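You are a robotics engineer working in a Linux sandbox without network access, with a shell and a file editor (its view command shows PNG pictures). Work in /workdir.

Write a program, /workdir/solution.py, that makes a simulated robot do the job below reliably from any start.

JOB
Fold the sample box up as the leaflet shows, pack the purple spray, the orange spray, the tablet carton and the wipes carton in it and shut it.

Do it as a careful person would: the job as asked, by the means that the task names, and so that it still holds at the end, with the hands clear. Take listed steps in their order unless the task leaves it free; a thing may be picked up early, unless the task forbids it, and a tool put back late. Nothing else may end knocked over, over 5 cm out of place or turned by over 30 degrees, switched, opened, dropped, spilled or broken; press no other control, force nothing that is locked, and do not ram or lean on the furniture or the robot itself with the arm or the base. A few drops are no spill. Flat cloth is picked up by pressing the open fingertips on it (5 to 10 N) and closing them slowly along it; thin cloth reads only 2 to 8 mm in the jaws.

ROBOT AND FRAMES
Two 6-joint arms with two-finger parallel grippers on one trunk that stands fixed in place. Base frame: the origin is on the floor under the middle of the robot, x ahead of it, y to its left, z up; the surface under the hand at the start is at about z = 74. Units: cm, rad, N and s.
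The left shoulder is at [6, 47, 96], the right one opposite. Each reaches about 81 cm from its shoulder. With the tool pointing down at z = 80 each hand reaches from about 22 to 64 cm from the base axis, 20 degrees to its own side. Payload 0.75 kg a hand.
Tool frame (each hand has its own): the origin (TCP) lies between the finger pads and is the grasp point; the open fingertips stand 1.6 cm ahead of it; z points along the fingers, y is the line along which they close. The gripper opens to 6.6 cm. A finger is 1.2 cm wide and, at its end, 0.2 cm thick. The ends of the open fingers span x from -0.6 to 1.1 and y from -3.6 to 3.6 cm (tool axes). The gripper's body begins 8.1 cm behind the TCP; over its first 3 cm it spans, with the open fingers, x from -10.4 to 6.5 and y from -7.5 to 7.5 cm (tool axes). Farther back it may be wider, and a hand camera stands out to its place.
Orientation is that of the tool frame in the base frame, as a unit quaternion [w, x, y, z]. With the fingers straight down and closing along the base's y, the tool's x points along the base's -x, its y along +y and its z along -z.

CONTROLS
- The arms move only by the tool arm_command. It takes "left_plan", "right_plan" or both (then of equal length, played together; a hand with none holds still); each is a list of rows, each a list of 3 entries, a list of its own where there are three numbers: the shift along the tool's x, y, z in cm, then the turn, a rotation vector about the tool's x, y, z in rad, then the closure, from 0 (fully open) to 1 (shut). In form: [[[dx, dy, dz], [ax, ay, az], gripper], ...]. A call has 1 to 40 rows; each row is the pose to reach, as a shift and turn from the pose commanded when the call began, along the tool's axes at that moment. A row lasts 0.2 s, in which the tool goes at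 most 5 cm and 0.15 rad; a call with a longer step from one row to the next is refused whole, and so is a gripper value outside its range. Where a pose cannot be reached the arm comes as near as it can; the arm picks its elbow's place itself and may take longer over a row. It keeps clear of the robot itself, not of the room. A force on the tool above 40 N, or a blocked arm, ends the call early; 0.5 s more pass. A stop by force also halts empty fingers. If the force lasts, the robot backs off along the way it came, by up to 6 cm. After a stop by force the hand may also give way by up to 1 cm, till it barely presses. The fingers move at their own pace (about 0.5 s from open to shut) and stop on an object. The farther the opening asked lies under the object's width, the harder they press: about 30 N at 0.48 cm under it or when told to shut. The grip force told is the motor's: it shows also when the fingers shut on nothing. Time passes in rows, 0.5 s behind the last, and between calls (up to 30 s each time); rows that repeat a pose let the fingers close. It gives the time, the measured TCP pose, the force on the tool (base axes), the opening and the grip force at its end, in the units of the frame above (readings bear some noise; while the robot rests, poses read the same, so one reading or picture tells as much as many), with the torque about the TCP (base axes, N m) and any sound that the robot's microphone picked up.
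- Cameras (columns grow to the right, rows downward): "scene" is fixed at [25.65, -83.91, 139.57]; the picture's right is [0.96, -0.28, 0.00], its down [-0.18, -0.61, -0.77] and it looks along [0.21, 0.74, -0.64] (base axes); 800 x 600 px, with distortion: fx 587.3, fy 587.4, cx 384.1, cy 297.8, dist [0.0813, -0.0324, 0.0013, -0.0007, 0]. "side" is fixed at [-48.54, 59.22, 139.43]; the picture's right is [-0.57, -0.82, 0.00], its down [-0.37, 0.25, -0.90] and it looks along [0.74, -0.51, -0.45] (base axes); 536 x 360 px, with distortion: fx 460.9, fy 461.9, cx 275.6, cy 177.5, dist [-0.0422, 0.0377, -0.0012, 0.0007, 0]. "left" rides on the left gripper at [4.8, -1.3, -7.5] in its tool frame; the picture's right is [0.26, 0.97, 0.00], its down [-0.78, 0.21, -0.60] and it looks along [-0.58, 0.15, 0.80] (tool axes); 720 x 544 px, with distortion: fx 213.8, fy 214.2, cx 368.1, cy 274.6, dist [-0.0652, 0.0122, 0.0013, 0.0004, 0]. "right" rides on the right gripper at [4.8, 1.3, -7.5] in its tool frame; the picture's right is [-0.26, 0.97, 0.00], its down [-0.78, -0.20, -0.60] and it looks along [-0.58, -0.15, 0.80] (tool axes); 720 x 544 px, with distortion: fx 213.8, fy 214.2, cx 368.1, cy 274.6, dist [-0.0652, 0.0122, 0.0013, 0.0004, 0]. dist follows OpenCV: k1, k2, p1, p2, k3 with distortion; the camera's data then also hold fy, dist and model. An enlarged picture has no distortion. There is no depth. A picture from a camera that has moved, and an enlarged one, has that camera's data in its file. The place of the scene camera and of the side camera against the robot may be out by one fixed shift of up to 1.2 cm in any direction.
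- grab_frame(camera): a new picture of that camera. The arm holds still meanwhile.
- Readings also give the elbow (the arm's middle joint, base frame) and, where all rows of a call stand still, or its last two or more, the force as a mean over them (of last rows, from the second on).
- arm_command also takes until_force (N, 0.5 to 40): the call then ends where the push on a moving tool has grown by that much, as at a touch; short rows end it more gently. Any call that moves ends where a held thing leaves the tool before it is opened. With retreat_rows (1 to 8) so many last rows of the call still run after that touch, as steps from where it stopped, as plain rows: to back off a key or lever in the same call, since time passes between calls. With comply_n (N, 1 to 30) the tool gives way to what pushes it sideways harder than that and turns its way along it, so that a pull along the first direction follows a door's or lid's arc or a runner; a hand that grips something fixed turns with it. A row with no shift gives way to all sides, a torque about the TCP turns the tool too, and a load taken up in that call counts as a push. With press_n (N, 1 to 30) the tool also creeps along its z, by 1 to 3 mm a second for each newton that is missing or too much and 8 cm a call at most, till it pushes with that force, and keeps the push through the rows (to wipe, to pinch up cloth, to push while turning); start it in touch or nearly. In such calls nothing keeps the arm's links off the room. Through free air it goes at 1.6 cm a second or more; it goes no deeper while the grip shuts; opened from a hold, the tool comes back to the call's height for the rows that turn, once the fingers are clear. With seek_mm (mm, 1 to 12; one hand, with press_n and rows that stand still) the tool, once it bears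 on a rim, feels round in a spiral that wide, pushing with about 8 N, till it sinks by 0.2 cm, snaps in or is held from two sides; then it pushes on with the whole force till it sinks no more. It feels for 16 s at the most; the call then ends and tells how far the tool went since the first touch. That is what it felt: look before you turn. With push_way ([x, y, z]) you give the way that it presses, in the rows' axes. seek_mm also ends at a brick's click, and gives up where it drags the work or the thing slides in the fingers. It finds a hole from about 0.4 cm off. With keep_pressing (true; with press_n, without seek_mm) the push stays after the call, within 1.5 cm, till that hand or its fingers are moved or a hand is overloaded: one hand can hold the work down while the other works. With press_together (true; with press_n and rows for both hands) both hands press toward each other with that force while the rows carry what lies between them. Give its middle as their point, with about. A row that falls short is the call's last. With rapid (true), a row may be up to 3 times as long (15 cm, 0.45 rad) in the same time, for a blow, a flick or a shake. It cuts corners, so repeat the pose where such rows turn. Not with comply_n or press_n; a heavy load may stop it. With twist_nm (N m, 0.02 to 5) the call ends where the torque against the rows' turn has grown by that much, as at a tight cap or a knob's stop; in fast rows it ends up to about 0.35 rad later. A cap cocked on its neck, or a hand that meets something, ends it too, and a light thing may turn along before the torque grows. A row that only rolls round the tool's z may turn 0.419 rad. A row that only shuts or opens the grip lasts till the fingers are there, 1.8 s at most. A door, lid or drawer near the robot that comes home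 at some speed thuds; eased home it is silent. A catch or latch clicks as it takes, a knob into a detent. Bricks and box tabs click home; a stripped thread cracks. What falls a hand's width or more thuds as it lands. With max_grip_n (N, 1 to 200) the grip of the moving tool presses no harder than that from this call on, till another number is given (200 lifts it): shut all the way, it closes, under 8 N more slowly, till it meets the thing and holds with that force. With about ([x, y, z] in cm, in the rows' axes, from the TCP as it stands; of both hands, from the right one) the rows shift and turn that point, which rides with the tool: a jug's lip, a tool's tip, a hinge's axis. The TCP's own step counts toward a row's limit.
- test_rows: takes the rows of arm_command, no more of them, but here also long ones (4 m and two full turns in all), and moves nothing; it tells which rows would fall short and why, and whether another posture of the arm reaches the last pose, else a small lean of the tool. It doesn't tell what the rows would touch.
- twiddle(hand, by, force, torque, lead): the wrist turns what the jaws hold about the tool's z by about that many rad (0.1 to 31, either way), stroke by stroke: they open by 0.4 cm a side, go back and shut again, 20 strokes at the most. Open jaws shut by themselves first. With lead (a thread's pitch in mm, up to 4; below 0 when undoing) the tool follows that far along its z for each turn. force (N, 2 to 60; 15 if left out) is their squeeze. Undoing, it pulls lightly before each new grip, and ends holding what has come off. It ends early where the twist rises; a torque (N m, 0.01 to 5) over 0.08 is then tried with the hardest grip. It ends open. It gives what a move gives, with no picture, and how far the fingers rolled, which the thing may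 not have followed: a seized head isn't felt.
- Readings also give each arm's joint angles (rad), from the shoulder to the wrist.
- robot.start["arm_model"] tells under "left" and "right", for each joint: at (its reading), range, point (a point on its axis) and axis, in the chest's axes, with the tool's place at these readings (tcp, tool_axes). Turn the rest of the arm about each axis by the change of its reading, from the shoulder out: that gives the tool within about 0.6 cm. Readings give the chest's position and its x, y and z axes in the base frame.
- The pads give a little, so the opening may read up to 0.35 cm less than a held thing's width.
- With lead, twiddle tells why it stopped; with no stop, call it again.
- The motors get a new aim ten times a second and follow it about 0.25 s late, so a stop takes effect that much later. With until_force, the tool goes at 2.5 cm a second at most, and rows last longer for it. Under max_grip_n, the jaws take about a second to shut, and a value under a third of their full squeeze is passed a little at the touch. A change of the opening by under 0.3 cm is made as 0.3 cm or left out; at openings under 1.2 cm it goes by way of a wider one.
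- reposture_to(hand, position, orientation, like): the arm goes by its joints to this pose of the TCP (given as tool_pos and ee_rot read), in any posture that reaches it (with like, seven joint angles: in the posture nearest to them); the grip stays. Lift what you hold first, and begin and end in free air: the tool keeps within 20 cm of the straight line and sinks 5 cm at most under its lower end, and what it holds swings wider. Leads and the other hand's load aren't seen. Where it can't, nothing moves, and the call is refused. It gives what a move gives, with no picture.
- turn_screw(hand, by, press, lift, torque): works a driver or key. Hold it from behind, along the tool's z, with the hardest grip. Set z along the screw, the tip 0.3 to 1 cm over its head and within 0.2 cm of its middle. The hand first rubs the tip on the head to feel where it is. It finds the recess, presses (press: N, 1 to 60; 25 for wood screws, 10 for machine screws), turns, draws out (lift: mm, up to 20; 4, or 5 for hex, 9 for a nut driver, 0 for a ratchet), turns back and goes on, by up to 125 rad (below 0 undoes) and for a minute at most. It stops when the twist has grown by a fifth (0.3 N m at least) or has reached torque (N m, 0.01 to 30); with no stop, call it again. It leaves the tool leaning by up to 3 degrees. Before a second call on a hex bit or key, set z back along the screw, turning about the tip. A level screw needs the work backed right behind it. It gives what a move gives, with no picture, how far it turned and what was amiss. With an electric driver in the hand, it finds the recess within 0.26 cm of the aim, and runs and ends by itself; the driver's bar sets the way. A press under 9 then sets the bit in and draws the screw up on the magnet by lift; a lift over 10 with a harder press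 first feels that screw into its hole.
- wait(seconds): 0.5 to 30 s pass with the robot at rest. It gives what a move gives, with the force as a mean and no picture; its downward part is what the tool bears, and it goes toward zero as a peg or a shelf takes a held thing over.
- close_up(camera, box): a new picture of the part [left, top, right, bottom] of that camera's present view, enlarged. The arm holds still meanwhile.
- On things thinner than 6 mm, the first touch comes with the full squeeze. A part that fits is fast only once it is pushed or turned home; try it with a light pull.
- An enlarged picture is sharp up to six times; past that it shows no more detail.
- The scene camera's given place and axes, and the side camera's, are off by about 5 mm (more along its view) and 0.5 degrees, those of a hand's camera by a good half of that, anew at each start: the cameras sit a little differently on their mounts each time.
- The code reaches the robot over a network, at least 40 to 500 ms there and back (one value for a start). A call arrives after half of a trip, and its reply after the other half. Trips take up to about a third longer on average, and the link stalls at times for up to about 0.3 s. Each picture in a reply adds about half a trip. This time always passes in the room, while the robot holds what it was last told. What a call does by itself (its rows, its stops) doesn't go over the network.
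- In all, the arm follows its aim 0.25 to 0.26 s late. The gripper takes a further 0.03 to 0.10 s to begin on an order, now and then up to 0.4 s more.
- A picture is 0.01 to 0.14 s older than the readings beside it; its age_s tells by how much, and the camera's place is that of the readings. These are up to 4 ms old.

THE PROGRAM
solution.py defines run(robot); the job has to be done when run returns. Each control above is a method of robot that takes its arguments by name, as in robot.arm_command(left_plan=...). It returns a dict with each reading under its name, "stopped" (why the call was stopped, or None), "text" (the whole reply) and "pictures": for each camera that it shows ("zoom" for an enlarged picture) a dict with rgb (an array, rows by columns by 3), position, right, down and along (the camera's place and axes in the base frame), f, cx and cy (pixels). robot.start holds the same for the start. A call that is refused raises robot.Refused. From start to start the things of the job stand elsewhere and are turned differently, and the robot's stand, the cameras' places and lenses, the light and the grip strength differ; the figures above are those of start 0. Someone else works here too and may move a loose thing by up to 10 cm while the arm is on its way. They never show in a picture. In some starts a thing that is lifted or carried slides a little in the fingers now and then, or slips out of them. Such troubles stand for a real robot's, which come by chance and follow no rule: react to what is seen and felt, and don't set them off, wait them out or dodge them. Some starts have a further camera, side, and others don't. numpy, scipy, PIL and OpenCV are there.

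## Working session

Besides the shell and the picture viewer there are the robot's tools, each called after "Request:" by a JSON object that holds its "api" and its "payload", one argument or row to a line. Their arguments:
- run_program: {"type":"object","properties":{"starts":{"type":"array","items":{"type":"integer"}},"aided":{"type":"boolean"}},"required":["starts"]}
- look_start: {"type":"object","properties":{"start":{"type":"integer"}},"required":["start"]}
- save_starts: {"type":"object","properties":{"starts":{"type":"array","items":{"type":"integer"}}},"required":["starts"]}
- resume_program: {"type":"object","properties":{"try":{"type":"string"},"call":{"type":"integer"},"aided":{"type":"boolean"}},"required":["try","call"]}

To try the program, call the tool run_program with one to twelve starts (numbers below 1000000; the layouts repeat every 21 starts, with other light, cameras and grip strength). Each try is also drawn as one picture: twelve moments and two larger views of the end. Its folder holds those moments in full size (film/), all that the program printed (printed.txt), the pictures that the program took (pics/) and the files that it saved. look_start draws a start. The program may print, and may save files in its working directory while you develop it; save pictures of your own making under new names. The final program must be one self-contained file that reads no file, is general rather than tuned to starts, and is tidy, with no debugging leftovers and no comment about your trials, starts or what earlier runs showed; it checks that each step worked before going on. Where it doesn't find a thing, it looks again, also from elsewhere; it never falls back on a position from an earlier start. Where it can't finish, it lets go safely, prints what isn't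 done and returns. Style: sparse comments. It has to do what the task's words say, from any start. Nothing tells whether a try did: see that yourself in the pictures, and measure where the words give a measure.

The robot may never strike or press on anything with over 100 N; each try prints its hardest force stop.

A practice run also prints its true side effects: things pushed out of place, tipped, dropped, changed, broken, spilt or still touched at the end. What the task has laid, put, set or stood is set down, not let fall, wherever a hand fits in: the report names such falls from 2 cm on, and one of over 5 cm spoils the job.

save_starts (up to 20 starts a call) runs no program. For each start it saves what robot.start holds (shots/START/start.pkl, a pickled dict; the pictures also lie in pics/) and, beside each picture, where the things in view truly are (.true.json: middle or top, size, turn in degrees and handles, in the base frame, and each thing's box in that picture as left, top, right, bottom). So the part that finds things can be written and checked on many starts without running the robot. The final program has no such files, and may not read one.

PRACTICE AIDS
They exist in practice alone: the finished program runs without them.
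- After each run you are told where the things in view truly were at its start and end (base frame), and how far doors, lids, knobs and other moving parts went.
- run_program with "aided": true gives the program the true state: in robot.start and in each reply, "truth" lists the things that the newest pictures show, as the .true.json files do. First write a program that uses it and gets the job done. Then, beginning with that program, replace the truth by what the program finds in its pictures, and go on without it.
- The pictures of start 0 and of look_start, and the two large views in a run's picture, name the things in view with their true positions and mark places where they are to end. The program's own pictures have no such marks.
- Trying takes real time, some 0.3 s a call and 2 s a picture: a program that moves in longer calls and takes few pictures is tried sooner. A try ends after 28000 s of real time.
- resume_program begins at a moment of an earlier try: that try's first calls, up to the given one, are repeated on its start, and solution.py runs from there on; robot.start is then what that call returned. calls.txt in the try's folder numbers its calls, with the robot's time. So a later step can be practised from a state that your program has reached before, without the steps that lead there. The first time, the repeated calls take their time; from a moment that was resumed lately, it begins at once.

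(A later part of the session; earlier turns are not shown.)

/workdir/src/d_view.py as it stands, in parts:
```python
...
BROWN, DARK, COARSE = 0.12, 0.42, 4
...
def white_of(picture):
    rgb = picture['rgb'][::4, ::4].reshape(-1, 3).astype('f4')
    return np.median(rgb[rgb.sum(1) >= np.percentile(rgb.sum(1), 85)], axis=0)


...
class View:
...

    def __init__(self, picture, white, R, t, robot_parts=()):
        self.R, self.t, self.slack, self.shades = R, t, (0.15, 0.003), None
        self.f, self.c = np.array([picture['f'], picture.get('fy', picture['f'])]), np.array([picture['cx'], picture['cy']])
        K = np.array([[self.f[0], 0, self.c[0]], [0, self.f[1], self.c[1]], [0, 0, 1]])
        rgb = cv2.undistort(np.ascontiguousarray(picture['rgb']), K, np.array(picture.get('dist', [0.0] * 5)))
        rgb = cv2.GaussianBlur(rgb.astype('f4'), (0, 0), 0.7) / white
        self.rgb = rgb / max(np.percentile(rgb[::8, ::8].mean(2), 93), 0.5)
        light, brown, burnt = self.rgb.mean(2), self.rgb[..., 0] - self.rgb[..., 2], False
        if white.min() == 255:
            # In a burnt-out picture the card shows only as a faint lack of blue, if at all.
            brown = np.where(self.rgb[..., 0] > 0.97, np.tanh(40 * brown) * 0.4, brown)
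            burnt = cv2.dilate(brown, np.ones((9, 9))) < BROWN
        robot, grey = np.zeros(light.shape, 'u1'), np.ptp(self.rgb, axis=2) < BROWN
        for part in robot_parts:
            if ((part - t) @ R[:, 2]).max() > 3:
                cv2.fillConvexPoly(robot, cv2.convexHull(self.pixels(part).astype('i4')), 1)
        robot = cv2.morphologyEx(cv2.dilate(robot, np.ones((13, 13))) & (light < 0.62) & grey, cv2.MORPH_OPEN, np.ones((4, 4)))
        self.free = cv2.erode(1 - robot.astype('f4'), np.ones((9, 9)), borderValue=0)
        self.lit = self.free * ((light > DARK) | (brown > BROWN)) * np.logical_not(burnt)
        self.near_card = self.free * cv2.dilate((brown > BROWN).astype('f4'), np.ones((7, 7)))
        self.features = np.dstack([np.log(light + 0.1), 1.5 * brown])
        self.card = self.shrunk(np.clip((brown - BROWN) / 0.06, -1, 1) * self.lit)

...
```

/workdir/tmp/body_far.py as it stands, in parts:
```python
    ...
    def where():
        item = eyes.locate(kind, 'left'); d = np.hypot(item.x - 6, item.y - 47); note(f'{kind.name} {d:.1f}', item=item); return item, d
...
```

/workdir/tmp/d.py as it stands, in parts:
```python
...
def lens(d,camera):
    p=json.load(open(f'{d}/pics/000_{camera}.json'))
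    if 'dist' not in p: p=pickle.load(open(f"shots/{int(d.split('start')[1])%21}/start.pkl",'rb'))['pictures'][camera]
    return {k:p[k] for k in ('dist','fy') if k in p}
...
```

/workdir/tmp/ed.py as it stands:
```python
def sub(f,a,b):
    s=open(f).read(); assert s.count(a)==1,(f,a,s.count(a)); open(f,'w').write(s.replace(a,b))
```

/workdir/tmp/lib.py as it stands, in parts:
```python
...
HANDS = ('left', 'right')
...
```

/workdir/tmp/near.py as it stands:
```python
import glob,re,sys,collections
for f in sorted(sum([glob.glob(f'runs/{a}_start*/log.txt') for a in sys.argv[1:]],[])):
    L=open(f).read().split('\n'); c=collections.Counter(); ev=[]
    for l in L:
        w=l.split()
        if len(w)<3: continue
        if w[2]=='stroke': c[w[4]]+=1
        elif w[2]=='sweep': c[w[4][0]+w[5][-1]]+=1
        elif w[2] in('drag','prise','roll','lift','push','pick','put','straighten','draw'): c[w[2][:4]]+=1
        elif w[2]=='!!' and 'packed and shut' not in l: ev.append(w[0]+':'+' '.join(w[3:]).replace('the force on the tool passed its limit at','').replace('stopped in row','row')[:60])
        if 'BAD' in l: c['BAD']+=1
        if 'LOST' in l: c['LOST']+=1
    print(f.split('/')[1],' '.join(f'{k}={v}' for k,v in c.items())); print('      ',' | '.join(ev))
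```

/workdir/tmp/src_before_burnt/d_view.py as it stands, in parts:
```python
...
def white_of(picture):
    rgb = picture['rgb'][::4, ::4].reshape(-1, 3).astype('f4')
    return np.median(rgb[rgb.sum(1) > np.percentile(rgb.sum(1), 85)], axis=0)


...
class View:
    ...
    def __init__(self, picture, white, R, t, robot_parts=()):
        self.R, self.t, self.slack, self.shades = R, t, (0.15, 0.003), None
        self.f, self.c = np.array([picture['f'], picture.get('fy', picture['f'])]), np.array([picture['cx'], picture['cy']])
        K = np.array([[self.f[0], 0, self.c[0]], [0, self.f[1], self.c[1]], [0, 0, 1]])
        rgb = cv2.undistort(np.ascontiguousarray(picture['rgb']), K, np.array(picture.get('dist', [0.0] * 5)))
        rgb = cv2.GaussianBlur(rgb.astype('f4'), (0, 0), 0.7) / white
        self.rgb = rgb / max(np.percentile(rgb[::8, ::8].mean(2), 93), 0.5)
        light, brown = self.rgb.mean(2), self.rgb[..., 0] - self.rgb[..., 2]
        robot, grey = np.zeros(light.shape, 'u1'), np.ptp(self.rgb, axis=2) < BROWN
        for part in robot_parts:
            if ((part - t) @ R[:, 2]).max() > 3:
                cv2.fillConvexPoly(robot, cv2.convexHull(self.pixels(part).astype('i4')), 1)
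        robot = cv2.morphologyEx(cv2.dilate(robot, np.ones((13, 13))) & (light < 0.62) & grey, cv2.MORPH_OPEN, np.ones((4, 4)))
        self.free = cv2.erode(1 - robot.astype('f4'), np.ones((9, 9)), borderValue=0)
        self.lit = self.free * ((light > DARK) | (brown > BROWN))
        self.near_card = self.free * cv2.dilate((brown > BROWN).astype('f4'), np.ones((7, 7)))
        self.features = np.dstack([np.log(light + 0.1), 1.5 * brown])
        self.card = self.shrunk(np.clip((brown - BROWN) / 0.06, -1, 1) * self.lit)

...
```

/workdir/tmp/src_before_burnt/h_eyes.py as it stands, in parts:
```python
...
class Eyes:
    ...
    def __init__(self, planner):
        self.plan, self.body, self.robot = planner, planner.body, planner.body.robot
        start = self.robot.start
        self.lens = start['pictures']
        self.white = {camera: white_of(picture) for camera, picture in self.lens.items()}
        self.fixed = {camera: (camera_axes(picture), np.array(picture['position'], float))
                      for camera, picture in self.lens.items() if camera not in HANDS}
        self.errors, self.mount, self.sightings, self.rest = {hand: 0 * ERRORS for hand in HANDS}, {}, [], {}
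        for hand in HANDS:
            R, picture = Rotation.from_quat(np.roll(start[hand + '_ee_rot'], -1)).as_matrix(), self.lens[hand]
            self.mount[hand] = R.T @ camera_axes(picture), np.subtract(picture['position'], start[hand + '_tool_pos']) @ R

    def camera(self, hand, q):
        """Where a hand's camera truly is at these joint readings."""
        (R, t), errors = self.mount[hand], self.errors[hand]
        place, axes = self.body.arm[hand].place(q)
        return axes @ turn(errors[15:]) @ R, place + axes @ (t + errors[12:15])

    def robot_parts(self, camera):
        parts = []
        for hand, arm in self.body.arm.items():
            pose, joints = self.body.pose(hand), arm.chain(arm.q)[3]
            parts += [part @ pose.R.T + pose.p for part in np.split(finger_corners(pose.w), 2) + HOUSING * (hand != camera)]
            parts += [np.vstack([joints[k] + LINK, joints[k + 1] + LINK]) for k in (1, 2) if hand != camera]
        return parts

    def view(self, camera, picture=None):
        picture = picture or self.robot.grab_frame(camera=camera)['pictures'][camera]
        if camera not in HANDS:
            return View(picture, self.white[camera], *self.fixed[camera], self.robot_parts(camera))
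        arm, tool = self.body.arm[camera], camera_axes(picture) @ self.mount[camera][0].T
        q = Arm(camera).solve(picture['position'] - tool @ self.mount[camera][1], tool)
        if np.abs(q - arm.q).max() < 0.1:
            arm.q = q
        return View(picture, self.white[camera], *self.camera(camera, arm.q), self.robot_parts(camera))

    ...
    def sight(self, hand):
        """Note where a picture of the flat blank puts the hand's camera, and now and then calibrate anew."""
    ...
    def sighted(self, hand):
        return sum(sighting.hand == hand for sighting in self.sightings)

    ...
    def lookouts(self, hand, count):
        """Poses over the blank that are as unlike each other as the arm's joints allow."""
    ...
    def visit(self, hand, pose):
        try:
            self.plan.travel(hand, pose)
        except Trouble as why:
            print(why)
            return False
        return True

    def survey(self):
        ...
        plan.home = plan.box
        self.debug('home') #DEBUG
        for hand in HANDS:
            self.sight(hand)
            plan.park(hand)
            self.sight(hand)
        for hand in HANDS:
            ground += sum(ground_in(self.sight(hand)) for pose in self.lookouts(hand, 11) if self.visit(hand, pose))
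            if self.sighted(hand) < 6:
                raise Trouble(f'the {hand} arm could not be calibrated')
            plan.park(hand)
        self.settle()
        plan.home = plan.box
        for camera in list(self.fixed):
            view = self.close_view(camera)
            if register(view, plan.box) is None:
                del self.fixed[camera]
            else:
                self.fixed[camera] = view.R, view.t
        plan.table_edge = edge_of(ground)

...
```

View /workdir/tmp/m.png

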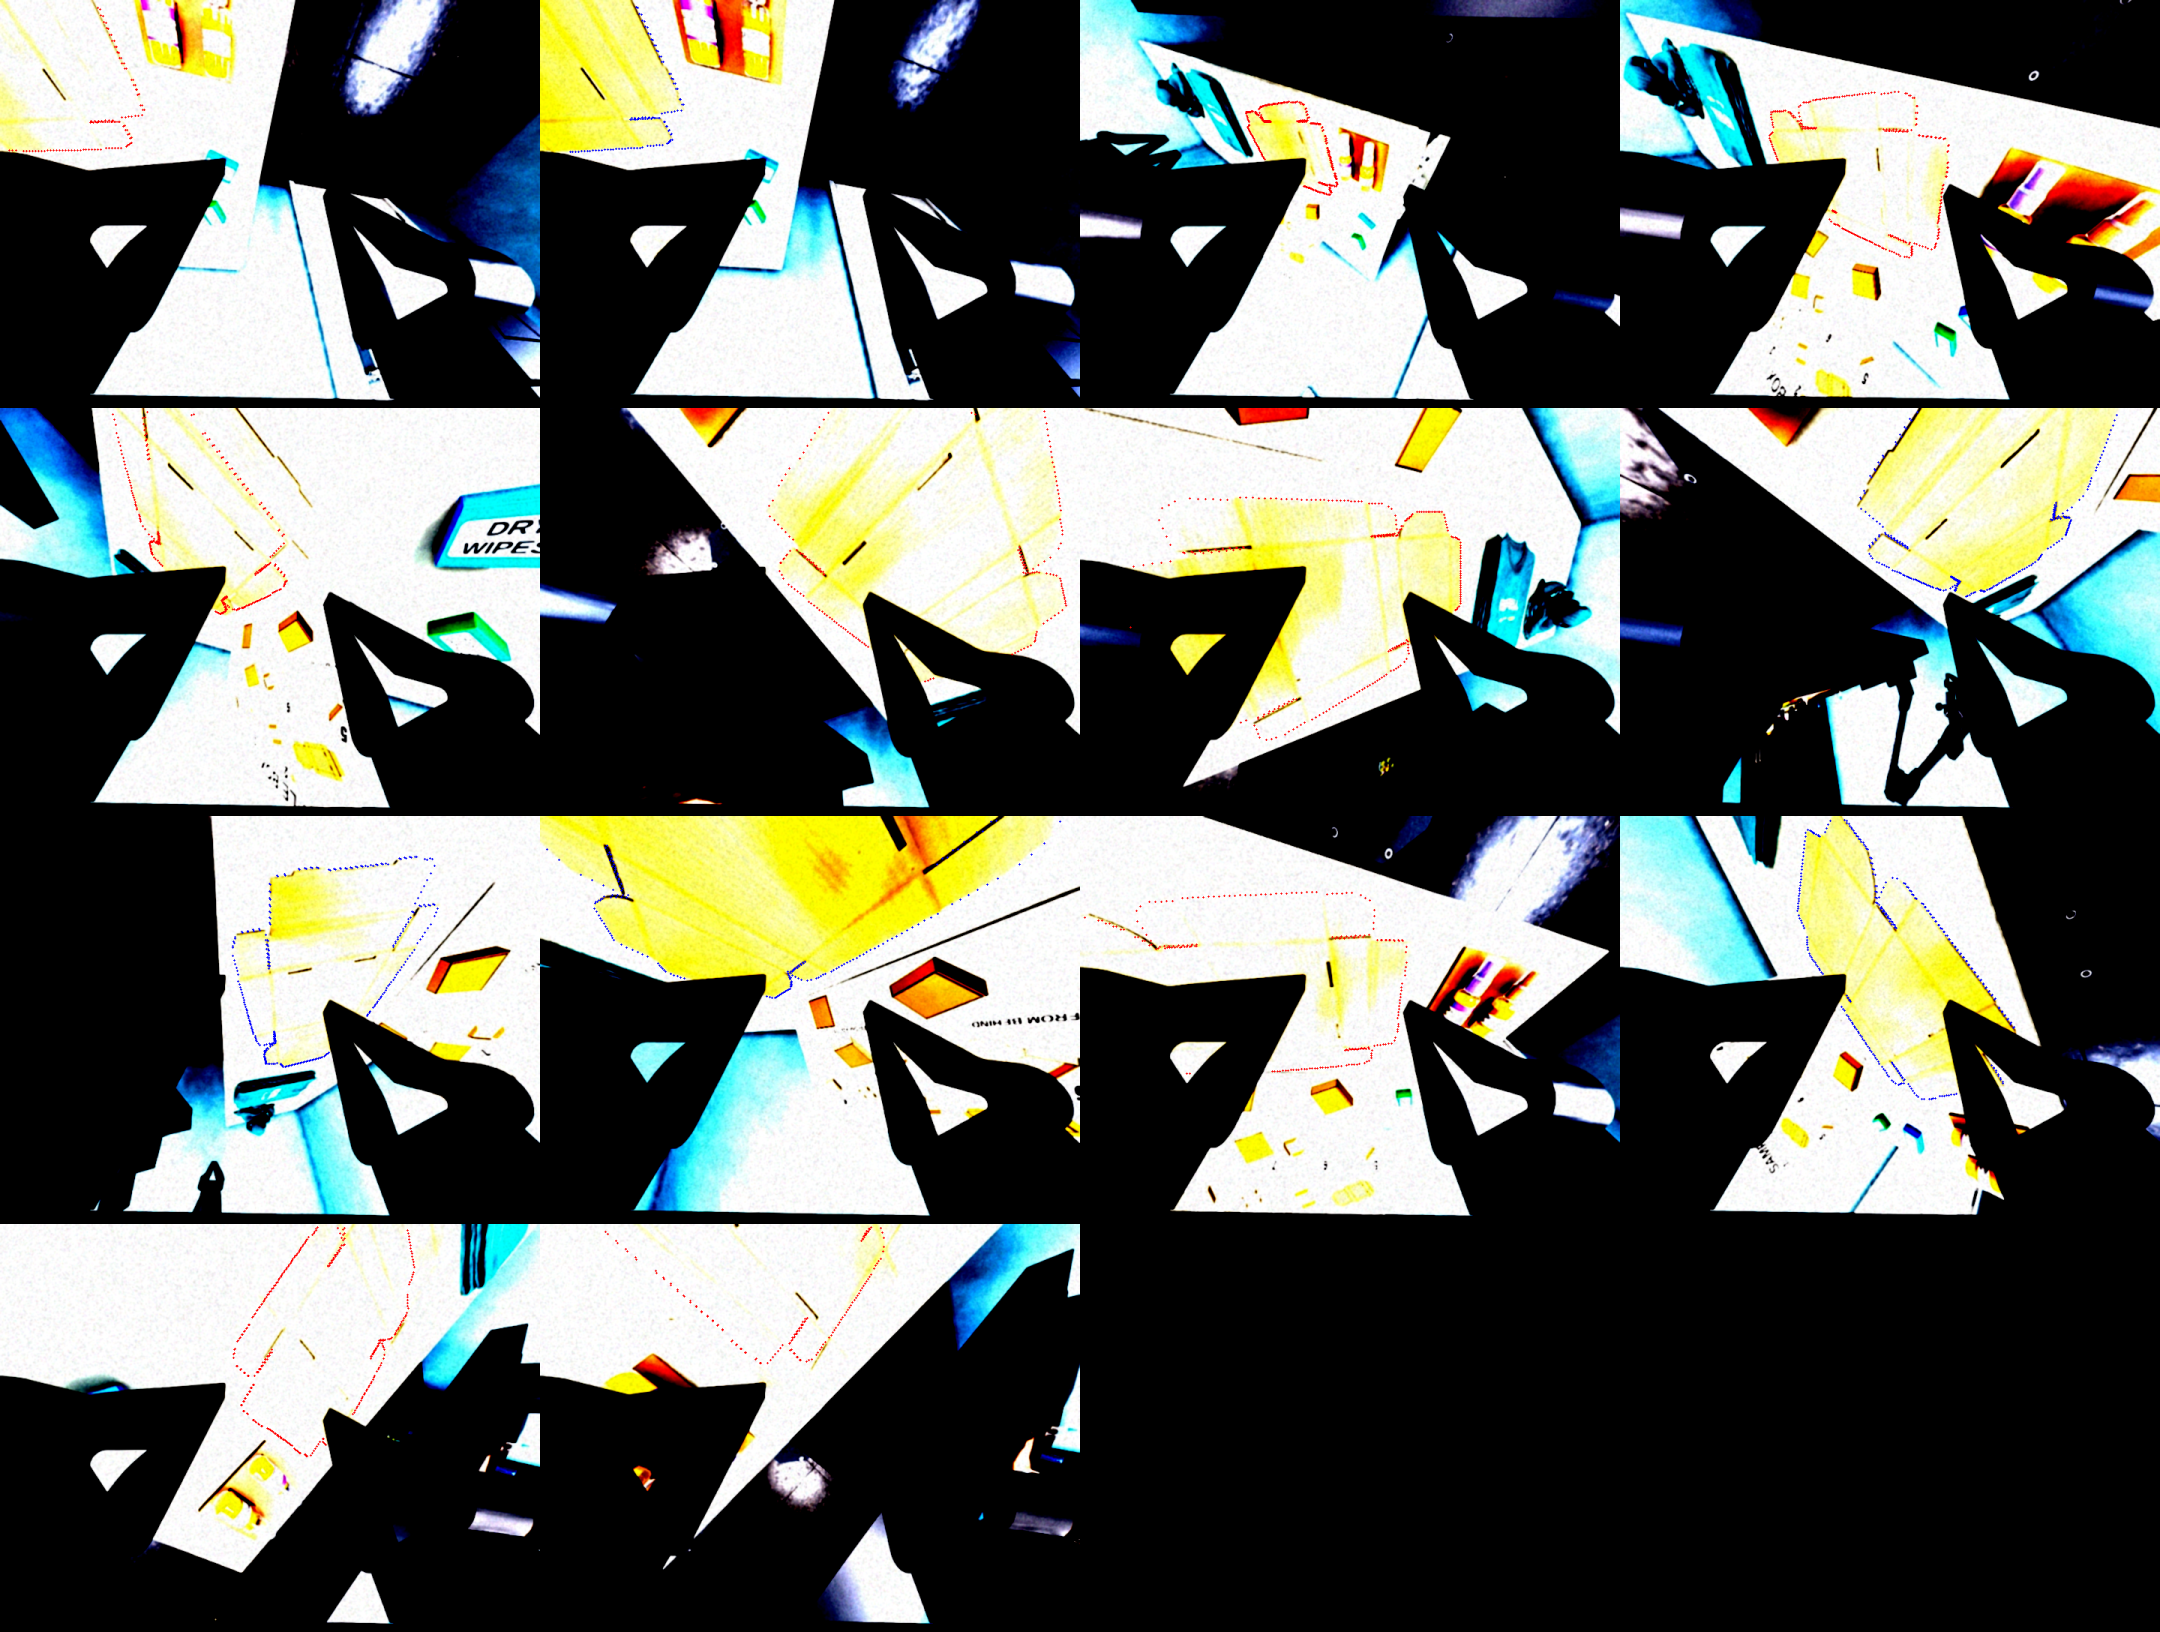

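```bash
cd /workdir; cp tmp/src_before_burnt/*.py src/; PYTHONPATH=tmp python3 - <<'E'
from ed import sub
sub('src/d_view.py',"rgb[rgb.sum(1) > np.percentile","rgb[rgb.sum(1) >= np.percentile")
sub('src/d_view.py',"def __init__(self, picture, white, R, t, robot_parts=()):","def __init__(self, picture, white, R, t, robot_parts=(), burnt=False):")
sub('src/d_view.py',"""        light, brown = self.rgb.mean(2), self.rgb[..., 0] - self.rgb[..., 2]
""","""        light, brown = self.rgb.mean(2), self.rgb[..., 0] - self.rgb[..., 2]
        telling = light > DARK
        if burnt:
            # An overexposed picture shows the card only as a faint lack of blue, if at all, and no true colours.
            brown = np.where(self.rgb[..., 0] > 0.97, 0.4 * np.tanh(40 * brown), brown)
            telling, self.shades = cv2.dilate(brown, np.ones((9, 9))) > BROWN, np.zeros(light.shape, 'u1')
""")
sub('src/d_view.py',"self.lit = self.free * ((light > DARK) | (brown > BROWN))","self.lit = self.free * (telling | (brown > BROWN))")
sub('src/h_eyes.py',"""        self.white = {camera: white_of(picture) for camera, picture in self.lens.items()}
""","""        self.white, self.burnt = {camera: white_of(picture) for camera, picture in self.lens.items()}, dict.fromkeys(HANDS, False)
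""")
sub('src/h_eyes.py',"*self.camera(camera, arm.q), self.robot_parts(camera))","*self.camera(camera, arm.q), self.robot_parts(camera), self.burnt[camera])")
sub('src/h_eyes.py',"""            if self.sighted(hand) < 6:
                raise""","""            if self.sighted(hand) < 6:
                self.burnt[hand] = self.white[hand].min() > 250
                for pose in self.lookouts(hand, 26):
                    if self.visit(hand, pose):
                        self.sight(hand)
            if self.sighted(hand) < 6:
                raise""")
E
cat src/k_pack.py; cat exp/hybrid.py
```

```text
# ---------------------------------------------------------------- packing

Grip = namedtuple('Grip', 'spin lean along width')
WALLS = ['floor'] + SIDES + FORE_EARS + REAR_EARS + FRONT_CHAIN
ROLLS = (0, 10, -10, 20, -20)
WIDER, STOPOVER, SLOT = 0.55, 20, (8.2, 7.3, 6.95)


class Packer(Worker):
    def __init__(self, eyes):
        super().__init__(eyes)
        self.held = None

    def within(self, item, across, back, front):
        X, Y, _ = self.plan.box.local(item.points()).T
        return np.abs(X).max() < across and Y.min() > -back and Y.max() < front

    def stowed(self, item):
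        """Whether it lies in the box, clear of where the lid's wings and flap go."""
        return self.within(item, 8.8, 9.2, 6.45)

    def others(self, kind):
        return [item for item in [*self.plan.goods.values(), *self.plan.contents()] if item.kind != kind]

    def neighbours(self, kind):
        """Points of the other goods, in the box's frame."""
        return self.plan.box.local(np.vstack([NOTHING] + [item.points() for item in self.others(kind)]))

    def slots(self, kind):
        """(cost, item) for free places in the box: sprays across its back, cartons before them."""
        box, others = self.plan.box, self.others(kind)
        if Item(kind, 0, 0, 0).round:
            places = [(2 * (y + 5.7) + 0.1 * abs(x), x, y, yaw)
                      for x, y, yaw in itertools.product((0, -1.6, 1.6), np.arange(-5.7, 3.5, 0.25), (0, 180))]
        else:
            xs = (-4.8, -3.7, 3.7, 4.8) + (0,) * (len(self.plan.packed) > 2)
            places = [(0.6 * abs(y - 3.4) + 0.4 * abs(abs(x) - 3.7), x, y, yaw)
                      for x, y, yaw in itertools.product(xs, np.arange(4.4, -5.5, -0.25), range(0, 360, 90))]
        slots = [(cost, Item(kind, *box.world((x, y, 0))[:2], box.yaw + yaw)) for cost, x, y, yaw in sorted(places)]
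        return [(cost, item) for cost, item in slots
                if self.within(item, *SLOT) and not any(item.meets(one, 0.2) for one in others)]

    def stopovers(self, kind):
        """(cost, item) for free places on the table, from where a thing can be taken with a better grip."""
        box, rest = self.plan.box, np.vstack(list(self.eyes.rest.values()))
        taken = cKDTree(np.vstack([self.neighbours(kind), box.points(), box.local(rest)])[:, :2])
        return [(STOPOVER + 0.1 * abs(x - 42), Item(kind, x, y, yaw))
                for x, y in itertools.product((41, 44, 38, 47, 50, 53, 56), np.arange(-6, rest[:, 1].max(initial=15) - 3, 3))
                if taken.query(box.local((x, y, 0))[:2])[0] > 6.5 for yaw in range(0, 360, 30)]

    def priced(self, cost, poses, around, least=0.05, **more):
        """An option for poses that are given in the room, if the fingers stay clear of the points around."""
        poses = [self.plan.box.local_pose(pose) for pose in poses]
        gap = hand_gap(poses[-1], around[np.linalg.norm(around - poses[-1].p, axis=1) < 18])
        return [Option(cost + 4 * max(0.55 - gap, 0), poses, [{}] * len(poses), WALLS, **more)] * bool(gap > least)

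    def surroundings(self, kind):
        walls = self.plan.box.points(WALLS[1:])
        return np.vstack([self.neighbours(kind), walls])

    def best(self, hand, options, far=WORK_X):
        """(cost, option) for the cheapest of the options that the hand can do."""
        plan = self.plan
        for cost, option, poses in plan.ranked(hand, options, [plan.box], 0):
            if plan.clears_box(option) and all(plan.in_room(hand_corners(pose), far) for pose in plan.box.poses(poses)):
                return cost[0], option
        return np.inf, None

    def placing(self, hand, grip, slots, around):
        """(cost, option) for the best way to set down what is held with that grip."""
        options, tried = [], {}
        for cost, item in slots:
            for roll in ROLLS if item.round else (0,):
                if tried.setdefault((item.yaw, roll), 0) < 9 and cosd(roll) * cosd(grip.lean) > cosd(51):
                    found = self.priced(cost + (roll / 20) ** 2, [item.grasp(grip, WIDER, roll)], around, args=item)
                    options += found
                    tried[item.yaw, roll] += len(found)
        return self.best(hand, options)

    def place_box(self, kind):
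        """Move the box to where it can be shut and packed, with this kind and with the later ones."""
        reaches = [[Option((lean / 13) ** 2, [standing(np.array([0, -5.7, 0.85]), R)], [{}]) for lean, R in attitudes((0, 12, 24))]]
        reaches += [[Option((lean / 35) ** 2, [standing(np.array([x, 3.4, 0.85]), about(UP, spin) @ about(EY, lean) @ DOWN, 5.0)], [{}])
                     for spin in (90, 270) for lean in LEANS[:5]] for x in (-4.2, 3.7)]
        around = self.surroundings(kind)
        grips = [Grip(spin, lean, 0, kind.size[spin == 0]) for spin in (0, 90)[:1 + (kind.grasp == 0)] for lean in LEANS[:5]]
        puts = (put for _, item in self.slots(kind) for grip in grips for put in self.priced(0, [item.grasp(grip, WIDER)], around))
        reaches.append([put._replace(cost=0) for put in itertools.islice(puts, 60)])
        self.eyes.watch_goods()
        self.plan.barred = []
        for _ in range(4):
            place = self.plan.choose(self.pushes(), ['right'], self.tucks(), besides=reaches).place
            if place is self.plan.box:
                break
            self.drag(place)

    @staticmethod
    def approach(item, grip, roll):
        """The pose from which the thing is looked at and the one, with open fingers, in which it is taken."""
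        pose = item.grasp(grip, 2.2, roll)
        return [lifted(shifted(pose, -pose.R[:, 2] * 8), TABLE + 6), pose]

    def picking(self, item):
        """The hand, and the option for it, with which a thing is best taken and then set down."""
        around, slots, found = self.surroundings(item.kind), self.slots(item.kind), []
        far = max(WORK_X, item.points()[:, 0].max() + 1.5)
        spins, shifts = ((0, 180), (0,)) if item.round else (range(0, 360, 90), (0, -1.2, 1.2))
        for hand, spin, lean, along in itertools.product(HANDS, spins, LEANS + (46, -46, 50, -50), shifts):
            grip, options = Grip(spin, lean, along, item.kind.size[spin % 180 == 0]), []
            for roll in ROLLS:
                cost = ((lean / 35) ** 2 + 8 * (abs(lean) > 46) + abs(along) / 2 + 5 * (grip.width > 5)
                        + roll ** 2 / (10 if item.round else 40))
                options += self.priced(cost, self.approach(item, grip, roll), around, args=(grip, roll))
            cost, option = self.best(hand, options, far)
            found += [(cost, hand, option)] * bool(option)
        best = (np.inf, None, None)
        for cost, hand, option in sorted(found, key=lambda entry: entry[0]):
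            if cost < best[0]:
                more = self.placing(hand, option.args[0], slots, around)[0]
                if more == np.inf and cost + STOPOVER < best[0]:
                    more = self.placing(hand, option.args[0], self.stopovers(item.kind), around)[0]
                best = min(best, (cost + more, hand, option), key=lambda entry: entry[0])
        return best[1:]

    def drawing(self, arm, item):
        """Joint readings that put the shut fingertips on a far carton, and the slant of a pull that won't tip it."""
        out, around = unit((item.origin - arm.base) * [1, 1, 0]), self.plan.box.world(self.neighbours(item.kind))
        height, found = item.kind.size[2], []
        pulls = {slant: -about(UP, slant) @ out for slant in (0, 40, -40, 60, -60, 70, -70)}
        pulls = {slant: way for slant, way in pulls.items() if not slant or min(item.y, 14) < item.y + 6 * way[1] < 27}

        def inside(offset):
            return (np.divide(item.kind.size[:2], 2) - np.abs(offset @ about(UP, item.yaw))[:2]).min()

        for along, spin, lean in itertools.product(np.arange(-2.8, 0.7, 0.1), range(0, 360, 90), np.arange(30, 56, 0.5)):
            R = about(np.cross(out, UP), lean) @ about(UP, spin) @ frame(-UP, out)
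            pose = tip_pose(item.origin + UP * (height - CARD) + out * along, R, 0.0)
            q = arm.solve(pose.p, pose.R)
            if (arm.slack(q) > 0.012 and inside(out * along) > 0.3 and hand_gap(pose, around) > 0.4
                    and (HOUSING_POINTS @ R[2]).min() + pose.p[2] > TABLE + 1):
                cost = abs(q[5]) / 20 - 6 * min(arm.slack(q), 0.06) - q[2] / 2
                found += [(cost - 2 * min(inside(out * along + way * 0.8 * height), 0.6) - cosd(slant), slant, tuple(q))
                          for slant, way in pulls.items()]
        if item.round or not found:
            raise Trouble(f'no hand can take the {item.kind.name}')
        return np.array(min(found)[2]), min(found)[1]

    def draw_near(self, item, hand=HANDS[0]):
        """Slide a carton that is too far off to be taken under the fingertips; the elbow stands still meanwhile."""
        plan, arm = self.plan, self.body.arm[hand]
        start, slant = self.drawing(arm, item)

        def joints(drawn, height):
            q = start + drawn * np.array([arm.sign[0] * -sind(slant) / 72, 0, 0, 0, cosd(slant) / 14, 0])
            for _ in range(4):
                p, R = arm.place(q)
                q[1] += ((finger_corners(0) @ R[2]).min() + p[2] - TABLE - item.kind.size[2] - height) / 72
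            return q

        ready = Pose(*arm.place(np.r_[start[0], 0.75, 1.35, start[3], 0.55, start[5]]), 0.0)
        self.chosen = (hand, ready.R)
        plan.make_way(hand, ready)
        plan.travel(hand, ready)
        for _ in range(2):
            plan.by_turns(hand, joints(0.7, 5), 0.0)
            item = spot([self.eyes.view(hand)], item.kind) or item
            start, slant = self.drawing(arm, item)
            note(f'draw {np.degrees(start)} {slant}', item=item) #DEBUG
        plan.by_turns(hand, joints(0.4, 3), 0.0)
        self.body.rezero(hand)
        keys = [(0, height, 0) for height in (2, 1, 0.4)] + [(0, 0, 3)] * 3 + [(drawn, 0, 5) for drawn in np.arange(0.4, 6.1, 0.4)]
        self.body.move({hand: [Pose(*arm.place(joints(*key)), 0.0, -UP * force) for *key, force in keys]})
        note(f'  drawn {self.too_high(hand):.2f} {self.astray(hand)} {self.body.reply["left_force"]}') #DEBUG
        self.body.move({hand: [Pose(*arm.place(joints(6, height)), 0.0) for height in (1, 3, 5, 7)]})
        plan.by_turns(hand, arm.solve(ready.p, ready.R), OPEN)
        arm.trail = []

    @staticmethod
    def near(item, seen, distance):
        """seen, turned like item, if it is as good as the same."""
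        if seen:
            turned = wrap(seen.yaw - item.yaw, 360 if item.round else 180)
            if np.hypot(seen.x - item.x, seen.y - item.y) < distance and abs(turned) < 14:
                return seen._replace(yaw=item.yaw + turned)

    def pick(self, kind):
        plan, go, local = self.plan, self.plan.go, self.plan.box.local_pose
        seen = self.eyes.locate(kind, HANDS[0])
        for _ in range(4):
            item = plan.goods[kind] = seen
            hand, option = self.picking(item)
            if not option:
                return self.draw_near(item)
            self.chosen = (hand, option.poses[0].R)
            plan.park(other(hand))
            plan.come_over(hand, option.poses[0])
            go(hand, option.poses[:1], 3.0)
            seen = spot([self.eyes.view(hand)], kind)
            note(f'pick {hand} {kind.name} {option.args}', item=seen or item) #DEBUG
            if item := self.near(item, seen, 1.5):
                break
            seen = seen or self.eyes.locate(kind, hand)
        else:
            raise Trouble(f'the {kind.name} does not stay where it is')
        grip, roll = option.args
        above, pose = map(local, self.approach(item, grip, roll))
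        self.body.arm[hand].trail = []
        go(hand, [above, shifted(pose, -pose.R[:, 2] * 2.5), pose], 1.5)
        seen = spot([self.eyes.view(hand)], kind)
        note(f'  between {bool(seen)}', item=seen or item) #DEBUG
        if not self.near(item, seen, 1.2):
            raise Stopped(f'the {kind.name} is not between the fingers')
        self.feel(hand, [shifted(pose, UP * (CARD - hand_corners(pose)[:, 2].min()))])
        go(hand, [pose] * 2 + [pose._replace(w=0.0)] * 6, max_grip_n=kind.squeeze)
        note(f'  gripped {self.body.opening(hand)} {self.body.squeeze(hand)}N {self.astray(hand)[:2]}', item=item) #DEBUG
        if not self.has(hand, grip):
            go(hand, [pose] * 3)
            raise Stopped(f'the {kind.name} is not in the grip')
        taken, grip = self.body.pose(hand), grip._replace(along=grip.along + self.astray(hand) @ about(UP, item.yaw + grip.spin)[:, 0])
        self.held, self.body.load[hand] = (hand, grip, kind), (item.points() - taken.p) @ taken.R
        del plan.goods[kind]
        go(hand, [shifted(pose, UP * 1.5)], 0.7)
        self.body.arm[hand].trail = []

    def has(self, hand, grip):
        return -0.8 < self.body.opening(hand) - grip.width < 0.45

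    def forget_load(self):
        self.held, self.body.load = None, {}

    def put(self, in_box=True):
        plan, (hand, grip, kind) = self.plan, self.held
        around = self.surroundings(kind)
        option = self.placing(hand, grip, self.slots(kind) * in_box, around)[1] or self.placing(hand, grip, self.stopovers(kind), around)[1]
        if not option:
            raise Trouble(f'there is no place for the {kind.name}')
        pose, self.chosen = option.poses[0], (hand, option.poses[0].R)
        # a carton is pushed back against the sprays, to leave room for the lid's flap
        back = max(plan.box.local(option.args.points())[:, 1].max() - 5.4, 0) * self.within(option.args, *SLOT)
        plan.come_over(hand, pose)
        self.see(hand)
        plan.come_over(hand, pose)
        if not self.has(hand, grip):
            return
        note(f'put {plan.box.local(option.args.origin)} {wrap(option.args.yaw - plan.box.yaw):.0f} cost {option.cost:.1f} op {self.body.opening(hand)}', item=option.args) #DEBUG
        self.come_down(hand, pose)
        pose = shifted(pose, -EY * back)
        plan.go(hand, [shifted(pose, UP * 0.5)], step=0.4)
        off = self.astray(hand) @ plan.box.R
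        pose = shifted(pose, -np.clip(off, -0.7, 0.7) * (np.abs(off) > 0.3))
        plan.go(hand, [shifted(pose, UP * 0.3), pose, pose._replace(push=-UP * 4)], step=0.4)
        note(f'  down {self.too_high(hand):.2f} off {off[:2]} {(self.astray(hand) @ plan.box.R)[:2]} op {self.body.opening(hand)}', item=option.args) #DEBUG
        if self.too_high(hand) > 1.5:
            raise Stopped(f'the {kind.name} has come down on something')
        self.forget_load()
        pose = pose._replace(w=min(self.body.opening(hand) + WIDER + 0.15, OPEN))
        self.body.arm[hand].want = self.body.arm[hand].want._replace(w=pose.w)
        plan.go(hand, [pose._replace(push=-UP * 2)] * 4 + [pose, shifted(pose, UP * 3)], step=0.8)
        plan.go(hand, [lifted(pose, 9.0)._replace(w=OPEN)], 3.0, max_grip_n=200)
        self.body.arm[hand].trail = []

    def check(self, kind, hand):
        """Look where a thing lies; tells whether it is packed."""
        plan, item = self.plan, self.eyes.locate(kind, hand)
        plan.packed.pop(kind, None)
        plan.goods.pop(kind, None)
        if self.stowed(item):
            plan.packed[kind] = plan.box.local(item.origin), item.yaw - plan.box.yaw
        else:
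            plan.goods[kind] = item
        note(f'  check {kind.name} {self.stowed(item)} {self.plan.box.local(item.origin)} {wrap(item.yaw - self.plan.box.yaw):.0f}', item=item) #DEBUG
        return kind in plan.packed

    def pack_one(self, kind):
        """Tells whether the thing had to be moved."""
        self.plan.failed, fallen = [], False
        for steps in range(16):
            if self.held and not self.has(*self.held[:2]):
                print(f'the {kind.name} has slipped out of the fingers')
                self.forget_load()
                self.get_clear(self.chosen[0])
                fallen = True
            elif self.held:
                self.attempt(self.put)
            elif self.check(kind, self.chosen[0]) and not fallen:
                return steps > 0
            else:
                fallen = False
                self.attempt(self.place_box, kind)
                self.attempt(self.pick, kind)
        raise Trouble(f'the {kind.name} is not packed')

    def pack(self):
        """Setting a thing down may shift the box or the others, so all are gone over till none has to be moved."""
        for _ in range(4):
            if not any([self.pack_one(kind) for kind in KINDS]):
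                return
            self.see(self.chosen[0])




# ================= debugging harness (truth-checked vision, logging, dumps)
import pickle, time, builtins
TRUE = {'front': 'front wall', 'rim': 'wall top', 'inner': 'inner wall', 'back': 'back wall', 'lid': 'lid', 'flap': 'lid flap'}
for m, sd in (('+', 'left'), ('-', 'right')):
    TRUE.update({'side' + m: sd + ' side', 'fore ear' + m: sd + ' front ear', 'rear ear' + m: sd + ' back ear', 'wing' + m: sd + ' lid wing'})
np.set_printoptions(precision=2, suppress=True, linewidth=200)
ALL_VIEWS, OVERRIDE = False, False
class Spy:
    def __init__(s, robot):
        s.robot, s.start, s.Refused, s.T, s.t, s.n = robot, robot.start, robot.Refused, {}, 0, 0
        s.mock = type(robot).__name__ == 'Mock'; s.take(robot.start)
    def take(s, r):
        s.T.update({t['name']: t for t in r.get('truth', [])}); s.t = r.get('time_s', s.t)
        for p in r.get('pictures', {}).values(): p['call'] = s.n
    def __getattr__(s, name):
        def call(**k):
            s.n += 1; r = getattr(s.robot, name)(**k); s.take(r); return r
        return call
def true_box():
    T = SPY.T
    if 'sample box' not in T: return None
    return Box(*T['sample box']['centre'][:2], wrap(T['sample box']['yaw'] - 180), {k: T.get('sample box ' + n, {'now': 0})['now'] for k, n in ((k, TRUE[k]) for k in CREASES)})
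def true_item(kind):
    g = SPY.T.get(kind.name)
    return g and Item(kind, *g['centre'][:2], g['yaw'] + 90 * bool(kind.grasp))
def brief(box, names=None):
    return f'({box.x:.1f},{box.y:.1f},{box.yaw:.0f}) ' + ' '.join(f'{k}={v:.0f}' for k, v in box.angles.items() if (k in names if names is not None else abs(v) > 1))
def note(text, names=None, item=None):
    if names is not None and true_box(): text += ' | ' + brief(true_box(), names)
    if item and true_item(item.kind):
        g = true_item(item.kind); text += f" | err {item.x - g.x:.1f},{item.y - g.y:.1f},{wrap(item.yaw - g.yaw, 360 if g.round else 180):.0f} true {g.x:.1f},{g.y:.1f},{SPY.T[g.kind.name]['centre'][2]},{g.yaw:.0f} tilt {SPY.T[g.kind.name]['tilt']}"
    with open('log.txt', 'a') as f: f.write(f'{SPY.n:4d} {SPY.t:4.0f} {text}\n')
def print(*a):
    note('!! ' + ' '.join(map(str, a))[:300])
    if str(a[0]).startswith('the box is') or 'not done' in str(a[0]): builtins.print(*a)
def dump(what):
    with open('dump.pkl', 'ab') as f: pickle.dump(what, f)
def recipe(v):
    return dict(v.recipe, slack=v.slack)
PlainEyes = Eyes
class Eyes(PlainEyes):
    def view(self, camera, picture=None):
        picture = picture or self.robot.grab_frame(camera=camera)['pictures'][camera]
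        v = super().view(camera, picture)
        v.recipe = dict(camera=camera, call=picture.get('call'), white=self.white[camera], R=v.R, t=v.t, parts=self.robot_parts(camera), q=camera in HANDS and self.body.arm[camera].q)
        return v
    def debug(self, what):
        if true_box():
            note(f'home {brief(self.plan.box)}', [])
    def survey(self):
        if SPY.mock:
            self.plan.home = self.plan.box = true_box(); self.plan.table_edge = SPY.robot.edge
            for h in HANDS:
                self.plan.park(h)
                for pose in self.lookouts(h, 11): self.visit(h, pose)
                self.plan.park(h)
            return
        super().survey()
        def tell():
            note(f'surveyed {brief(self.plan.box)} {self.plan.box.yaw:.2f} edge {self.plan.table_edge} fixed {list(self.fixed)} n {[self.sighted(h) for h in HANDS]} misfit {np.sqrt((self.misfit[39:] ** 2).mean()):.2f}', [])
            for h in HANDS: note(f'   {h} {self.errors[h] * np.repeat([57.3, 57.3, 1, 57.3, 1, 57.3], 3)}')
        tell()
        dump(dict(what='survey', errors=dict(self.errors), fixed=self.fixed, home=vars(self.plan.home), edge=self.plan.table_edge, sightings=[tuple(s) for s in self.sightings], truth=true_box() and vars(true_box())))
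    def look(self, hand, changed=()):
        if SPY.mock:
            if 'front' in changed and 'rim' in changed and self.plan.box.angles['front'] > 45:
                self.rolls = getattr(self, 'rolls', 0) + 1
                if self.rolls > 1: self.plan.box = self.plan.box.folded(LOCKED)
            if len(changed) == 3 and changed[0] in SIDES and abs(self.plan.box.angles[changed[1]]) < 5: self.plan.box = self.plan.box.folded({n: np.random.uniform(-42, -15) for n in changed[1:]})
            self.plan.box = self.plan.box.stepped(np.random.randn(17) * np.array([0.1] * 3 + [1.0 if n in changed else 0.05 for n in CREASES]) * SPY.robot.noise)
            return
        guess, cache, lost = self.plan.box, [], None
        def tap(source):
            def views(hand):
                for v in source(self, hand):
                    cache.append(v); yield v
            return views
        self.views, self.fresh_views = tap(PlainEyes.views), tap(PlainEyes.fresh_views)
        try: super().look(hand, changed)
        except Trouble as why: lost = why
        used = len(cache)
        got, true = self.plan.box, true_box()
        dump(dict(what='look', guess=(guess.x, guess.y, guess.yaw, guess.angles), true=true and (true.x, true.y, true.yaw, true.angles), changed=list(changed), clutter=self.clutter(), views=[recipe(v) for v in cache], used=used))
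        if lost:
            note(f'   look {used} LOST', changed); raise lost
        if not true: return note(f'   look {used} {brief(got, changed)}')
        err = np.array([got.x - true.x, got.y - true.y, got.yaw - true.yaw]) - self.bias
        off = {n: round(got.angles[n] - true.angles[n]) for n in CREASES if abs(got.angles[n] - true.angles[n]) > 4}
        bad = np.abs(err[:2]).max() > 0.5 or abs(err[2]) > 2
        if changed or bad or off: note(f'   look {used} {"BAD " * bool(bad)}{err} {off or ""}', changed)
    def bias(self):
        home, true = self.plan.home, self.true_home
        return np.array([home.x - true.x, home.y - true.y, home.yaw - true.yaw])
    def __init__(self, planner):
        super().__init__(planner); self.true_home = true_box()
        if SPY.mock: SPY.robot.plan = planner
plain_spot, plain_run = spot, run
def spot(views, kind):
    if SPY.mock: return next((i for i in SPY.robot.plan.contents() if i.kind == kind), None) or SPY.robot.items.setdefault(kind, true_item(kind))
    item = plain_spot(views, kind)
    dump(dict(what='spot', kind=kind.name, got=item and tuple(item[1:]), true=SPY.T.get(kind.name), views=[recipe(v) for v in views]))
    return item
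def run(robot):
    global SPY
    SPY = Spy(robot)
    if SPY.mock:
        plain_put, plain_forget = Packer.placing, Packer.forget_load
        def placing(self, *a):
            r = plain_put(self, *a); self.slot = r[1] and r[1].args; return r
        def forget(self):
            it = self.slot; d = self.plan.box.R @ EY * max(self.plan.box.local(it.points())[:, 1].max() - 5.4, 0) * self.within(it, 8.2, 7.3, 6.95)
            robot.items[self.held[2]] = it._replace(x=it.x - d[0], y=it.y - d[1]); plain_forget(self)
        Packer.placing, Packer.forget_load, Packer.has = placing, forget, lambda *a: True
        Eyes.view = lambda *a: type('V', (), {'cover': lambda *a: 0})(); Worker.too_high = lambda *a: 0.0; Worker.astray = lambda *a: np.zeros(3)
    try: plain_run(SPY)
    except Exception:
        import traceback
        note('CRASH ' + traceback.format_exc()); builtins.print('CRASH', traceback.format_exc().splitlines()[-1])
```

```bash
cd /workdir; PYTHONPATH=tmp python3 - <<'E'
from ed import sub
sub('src/d_view.py',"if at all, and no true colours.","if at all.")
sub('src/d_view.py',"telling, self.shades = cv2.dilate(brown, np.ones((9, 9))) > BROWN, np.zeros(light.shape, 'u1')","telling = cv2.dilate(brown, np.ones((9, 9))) > BROWN")
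E
./b.sh; python3 tmp/near.py 127
```

```text
127_start129 drag=9 side+=6 side-=7 f+=1 f-=1 r+=1 r-=1 stra=4 pris=1 roll=1 wing+=4 wing-=4 flap=3 lift=1 pick=4 put=4 push=1
       266:row 22 (right hand):  40 N, of 23 | 444:row 25 (right hand):  40 N, of 25
127_start130 drag=11 side+=7 side-=9 f+=1 f-=1 r+=1 r-=1 stra=3 pris=1 roll=1 wing+=4 wing-=4 flap=3 lift=1 pick=9 put=5 push=1
       292:row 15 (right hand):  40 N, of 21 | 374:row 20 (right hand):  40 N, of 21 | 425:row 21 (right hand):  40 N, of 22 | 1458:the wipes carton is not between the fingers | 1481:the wipes carton is not between the fingers | 1510:the wipes carton is not in the grip
127_start134 side+=5 drag=8 side-=7 f+=1 f-=1 r+=2 r-=1 stra=4 pris=1 roll=1 wing+=3 wing-=4 flap=3 lift=1 pick=4 put=4 push=1
       215:row 2 (right hand):  40 N, of 8
127_start135 side+=7 drag=9 side-=9 f+=1 f-=1 r+=2 r-=1 stra=4 pris=1 roll=1 wing+=4 wing-=3 flap=3 lift=1 pick=5 put=4 push=1
       
127_start141 side+=6 drag=11 side-=10 f+=1 f-=1 r+=2 r-=1 stra=4 pris=1 roll=2 wing+=4 wing-=4 flap=3 lift=1 pick=7 put=4 push=1
       348:row 16 (right hand):  40 N, of 21 | 374:row 16 (right hand):  40 N, of 21 | 426:row 18 (right hand):  40 N, of 22 | 1515:the tablet carton is not between the fingers | 1539:the tablet carton is not between the fingers
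127_start142 drag=9 side+=5 side-=6 f+=1 f-=1 r+=2 r-=1 stra=4 pris=1 roll=1 wing+=3 wing-=4 flap=3 lift=1 pick=4 put=4 push=1
       365:row 7 (right hand):  40 N, of 12 | 390:row 21 (right hand):  40 N, of 25
127_start143 side+=8 drag=8 side-=9 f+=1 f-=1 r+=2 r-=1 stra=4 pris=1 roll=1 wing+=4 wing-=4 flap=3 lift=1 pick=5 put=5 push=1
       511:row 18 (right hand):  40 N, of 24
127_start146 drag=10 side+=8 side-=9 f+=1 f-=1 r+=1 r-=1 stra=4 pris=1 roll=1 wing+=4 wing-=4 flap=3 lift=1 pick=4 put=4 push=1
       284:a move would fall short: right hand would fall short: row 24 | 556:row 20 (right hand):  40 N, of 25
127_start149 drag=8 side+=6 side-=7 f+=1 f-=1 r+=2 r-=1 stra=4 pris=1 roll=1 wing+=4 wing-=4 flap=3 lift=1 pick=4 put=4 push=1
       
127_start195 
       54:the left arm could not be calibrated; not done: finding the 
```

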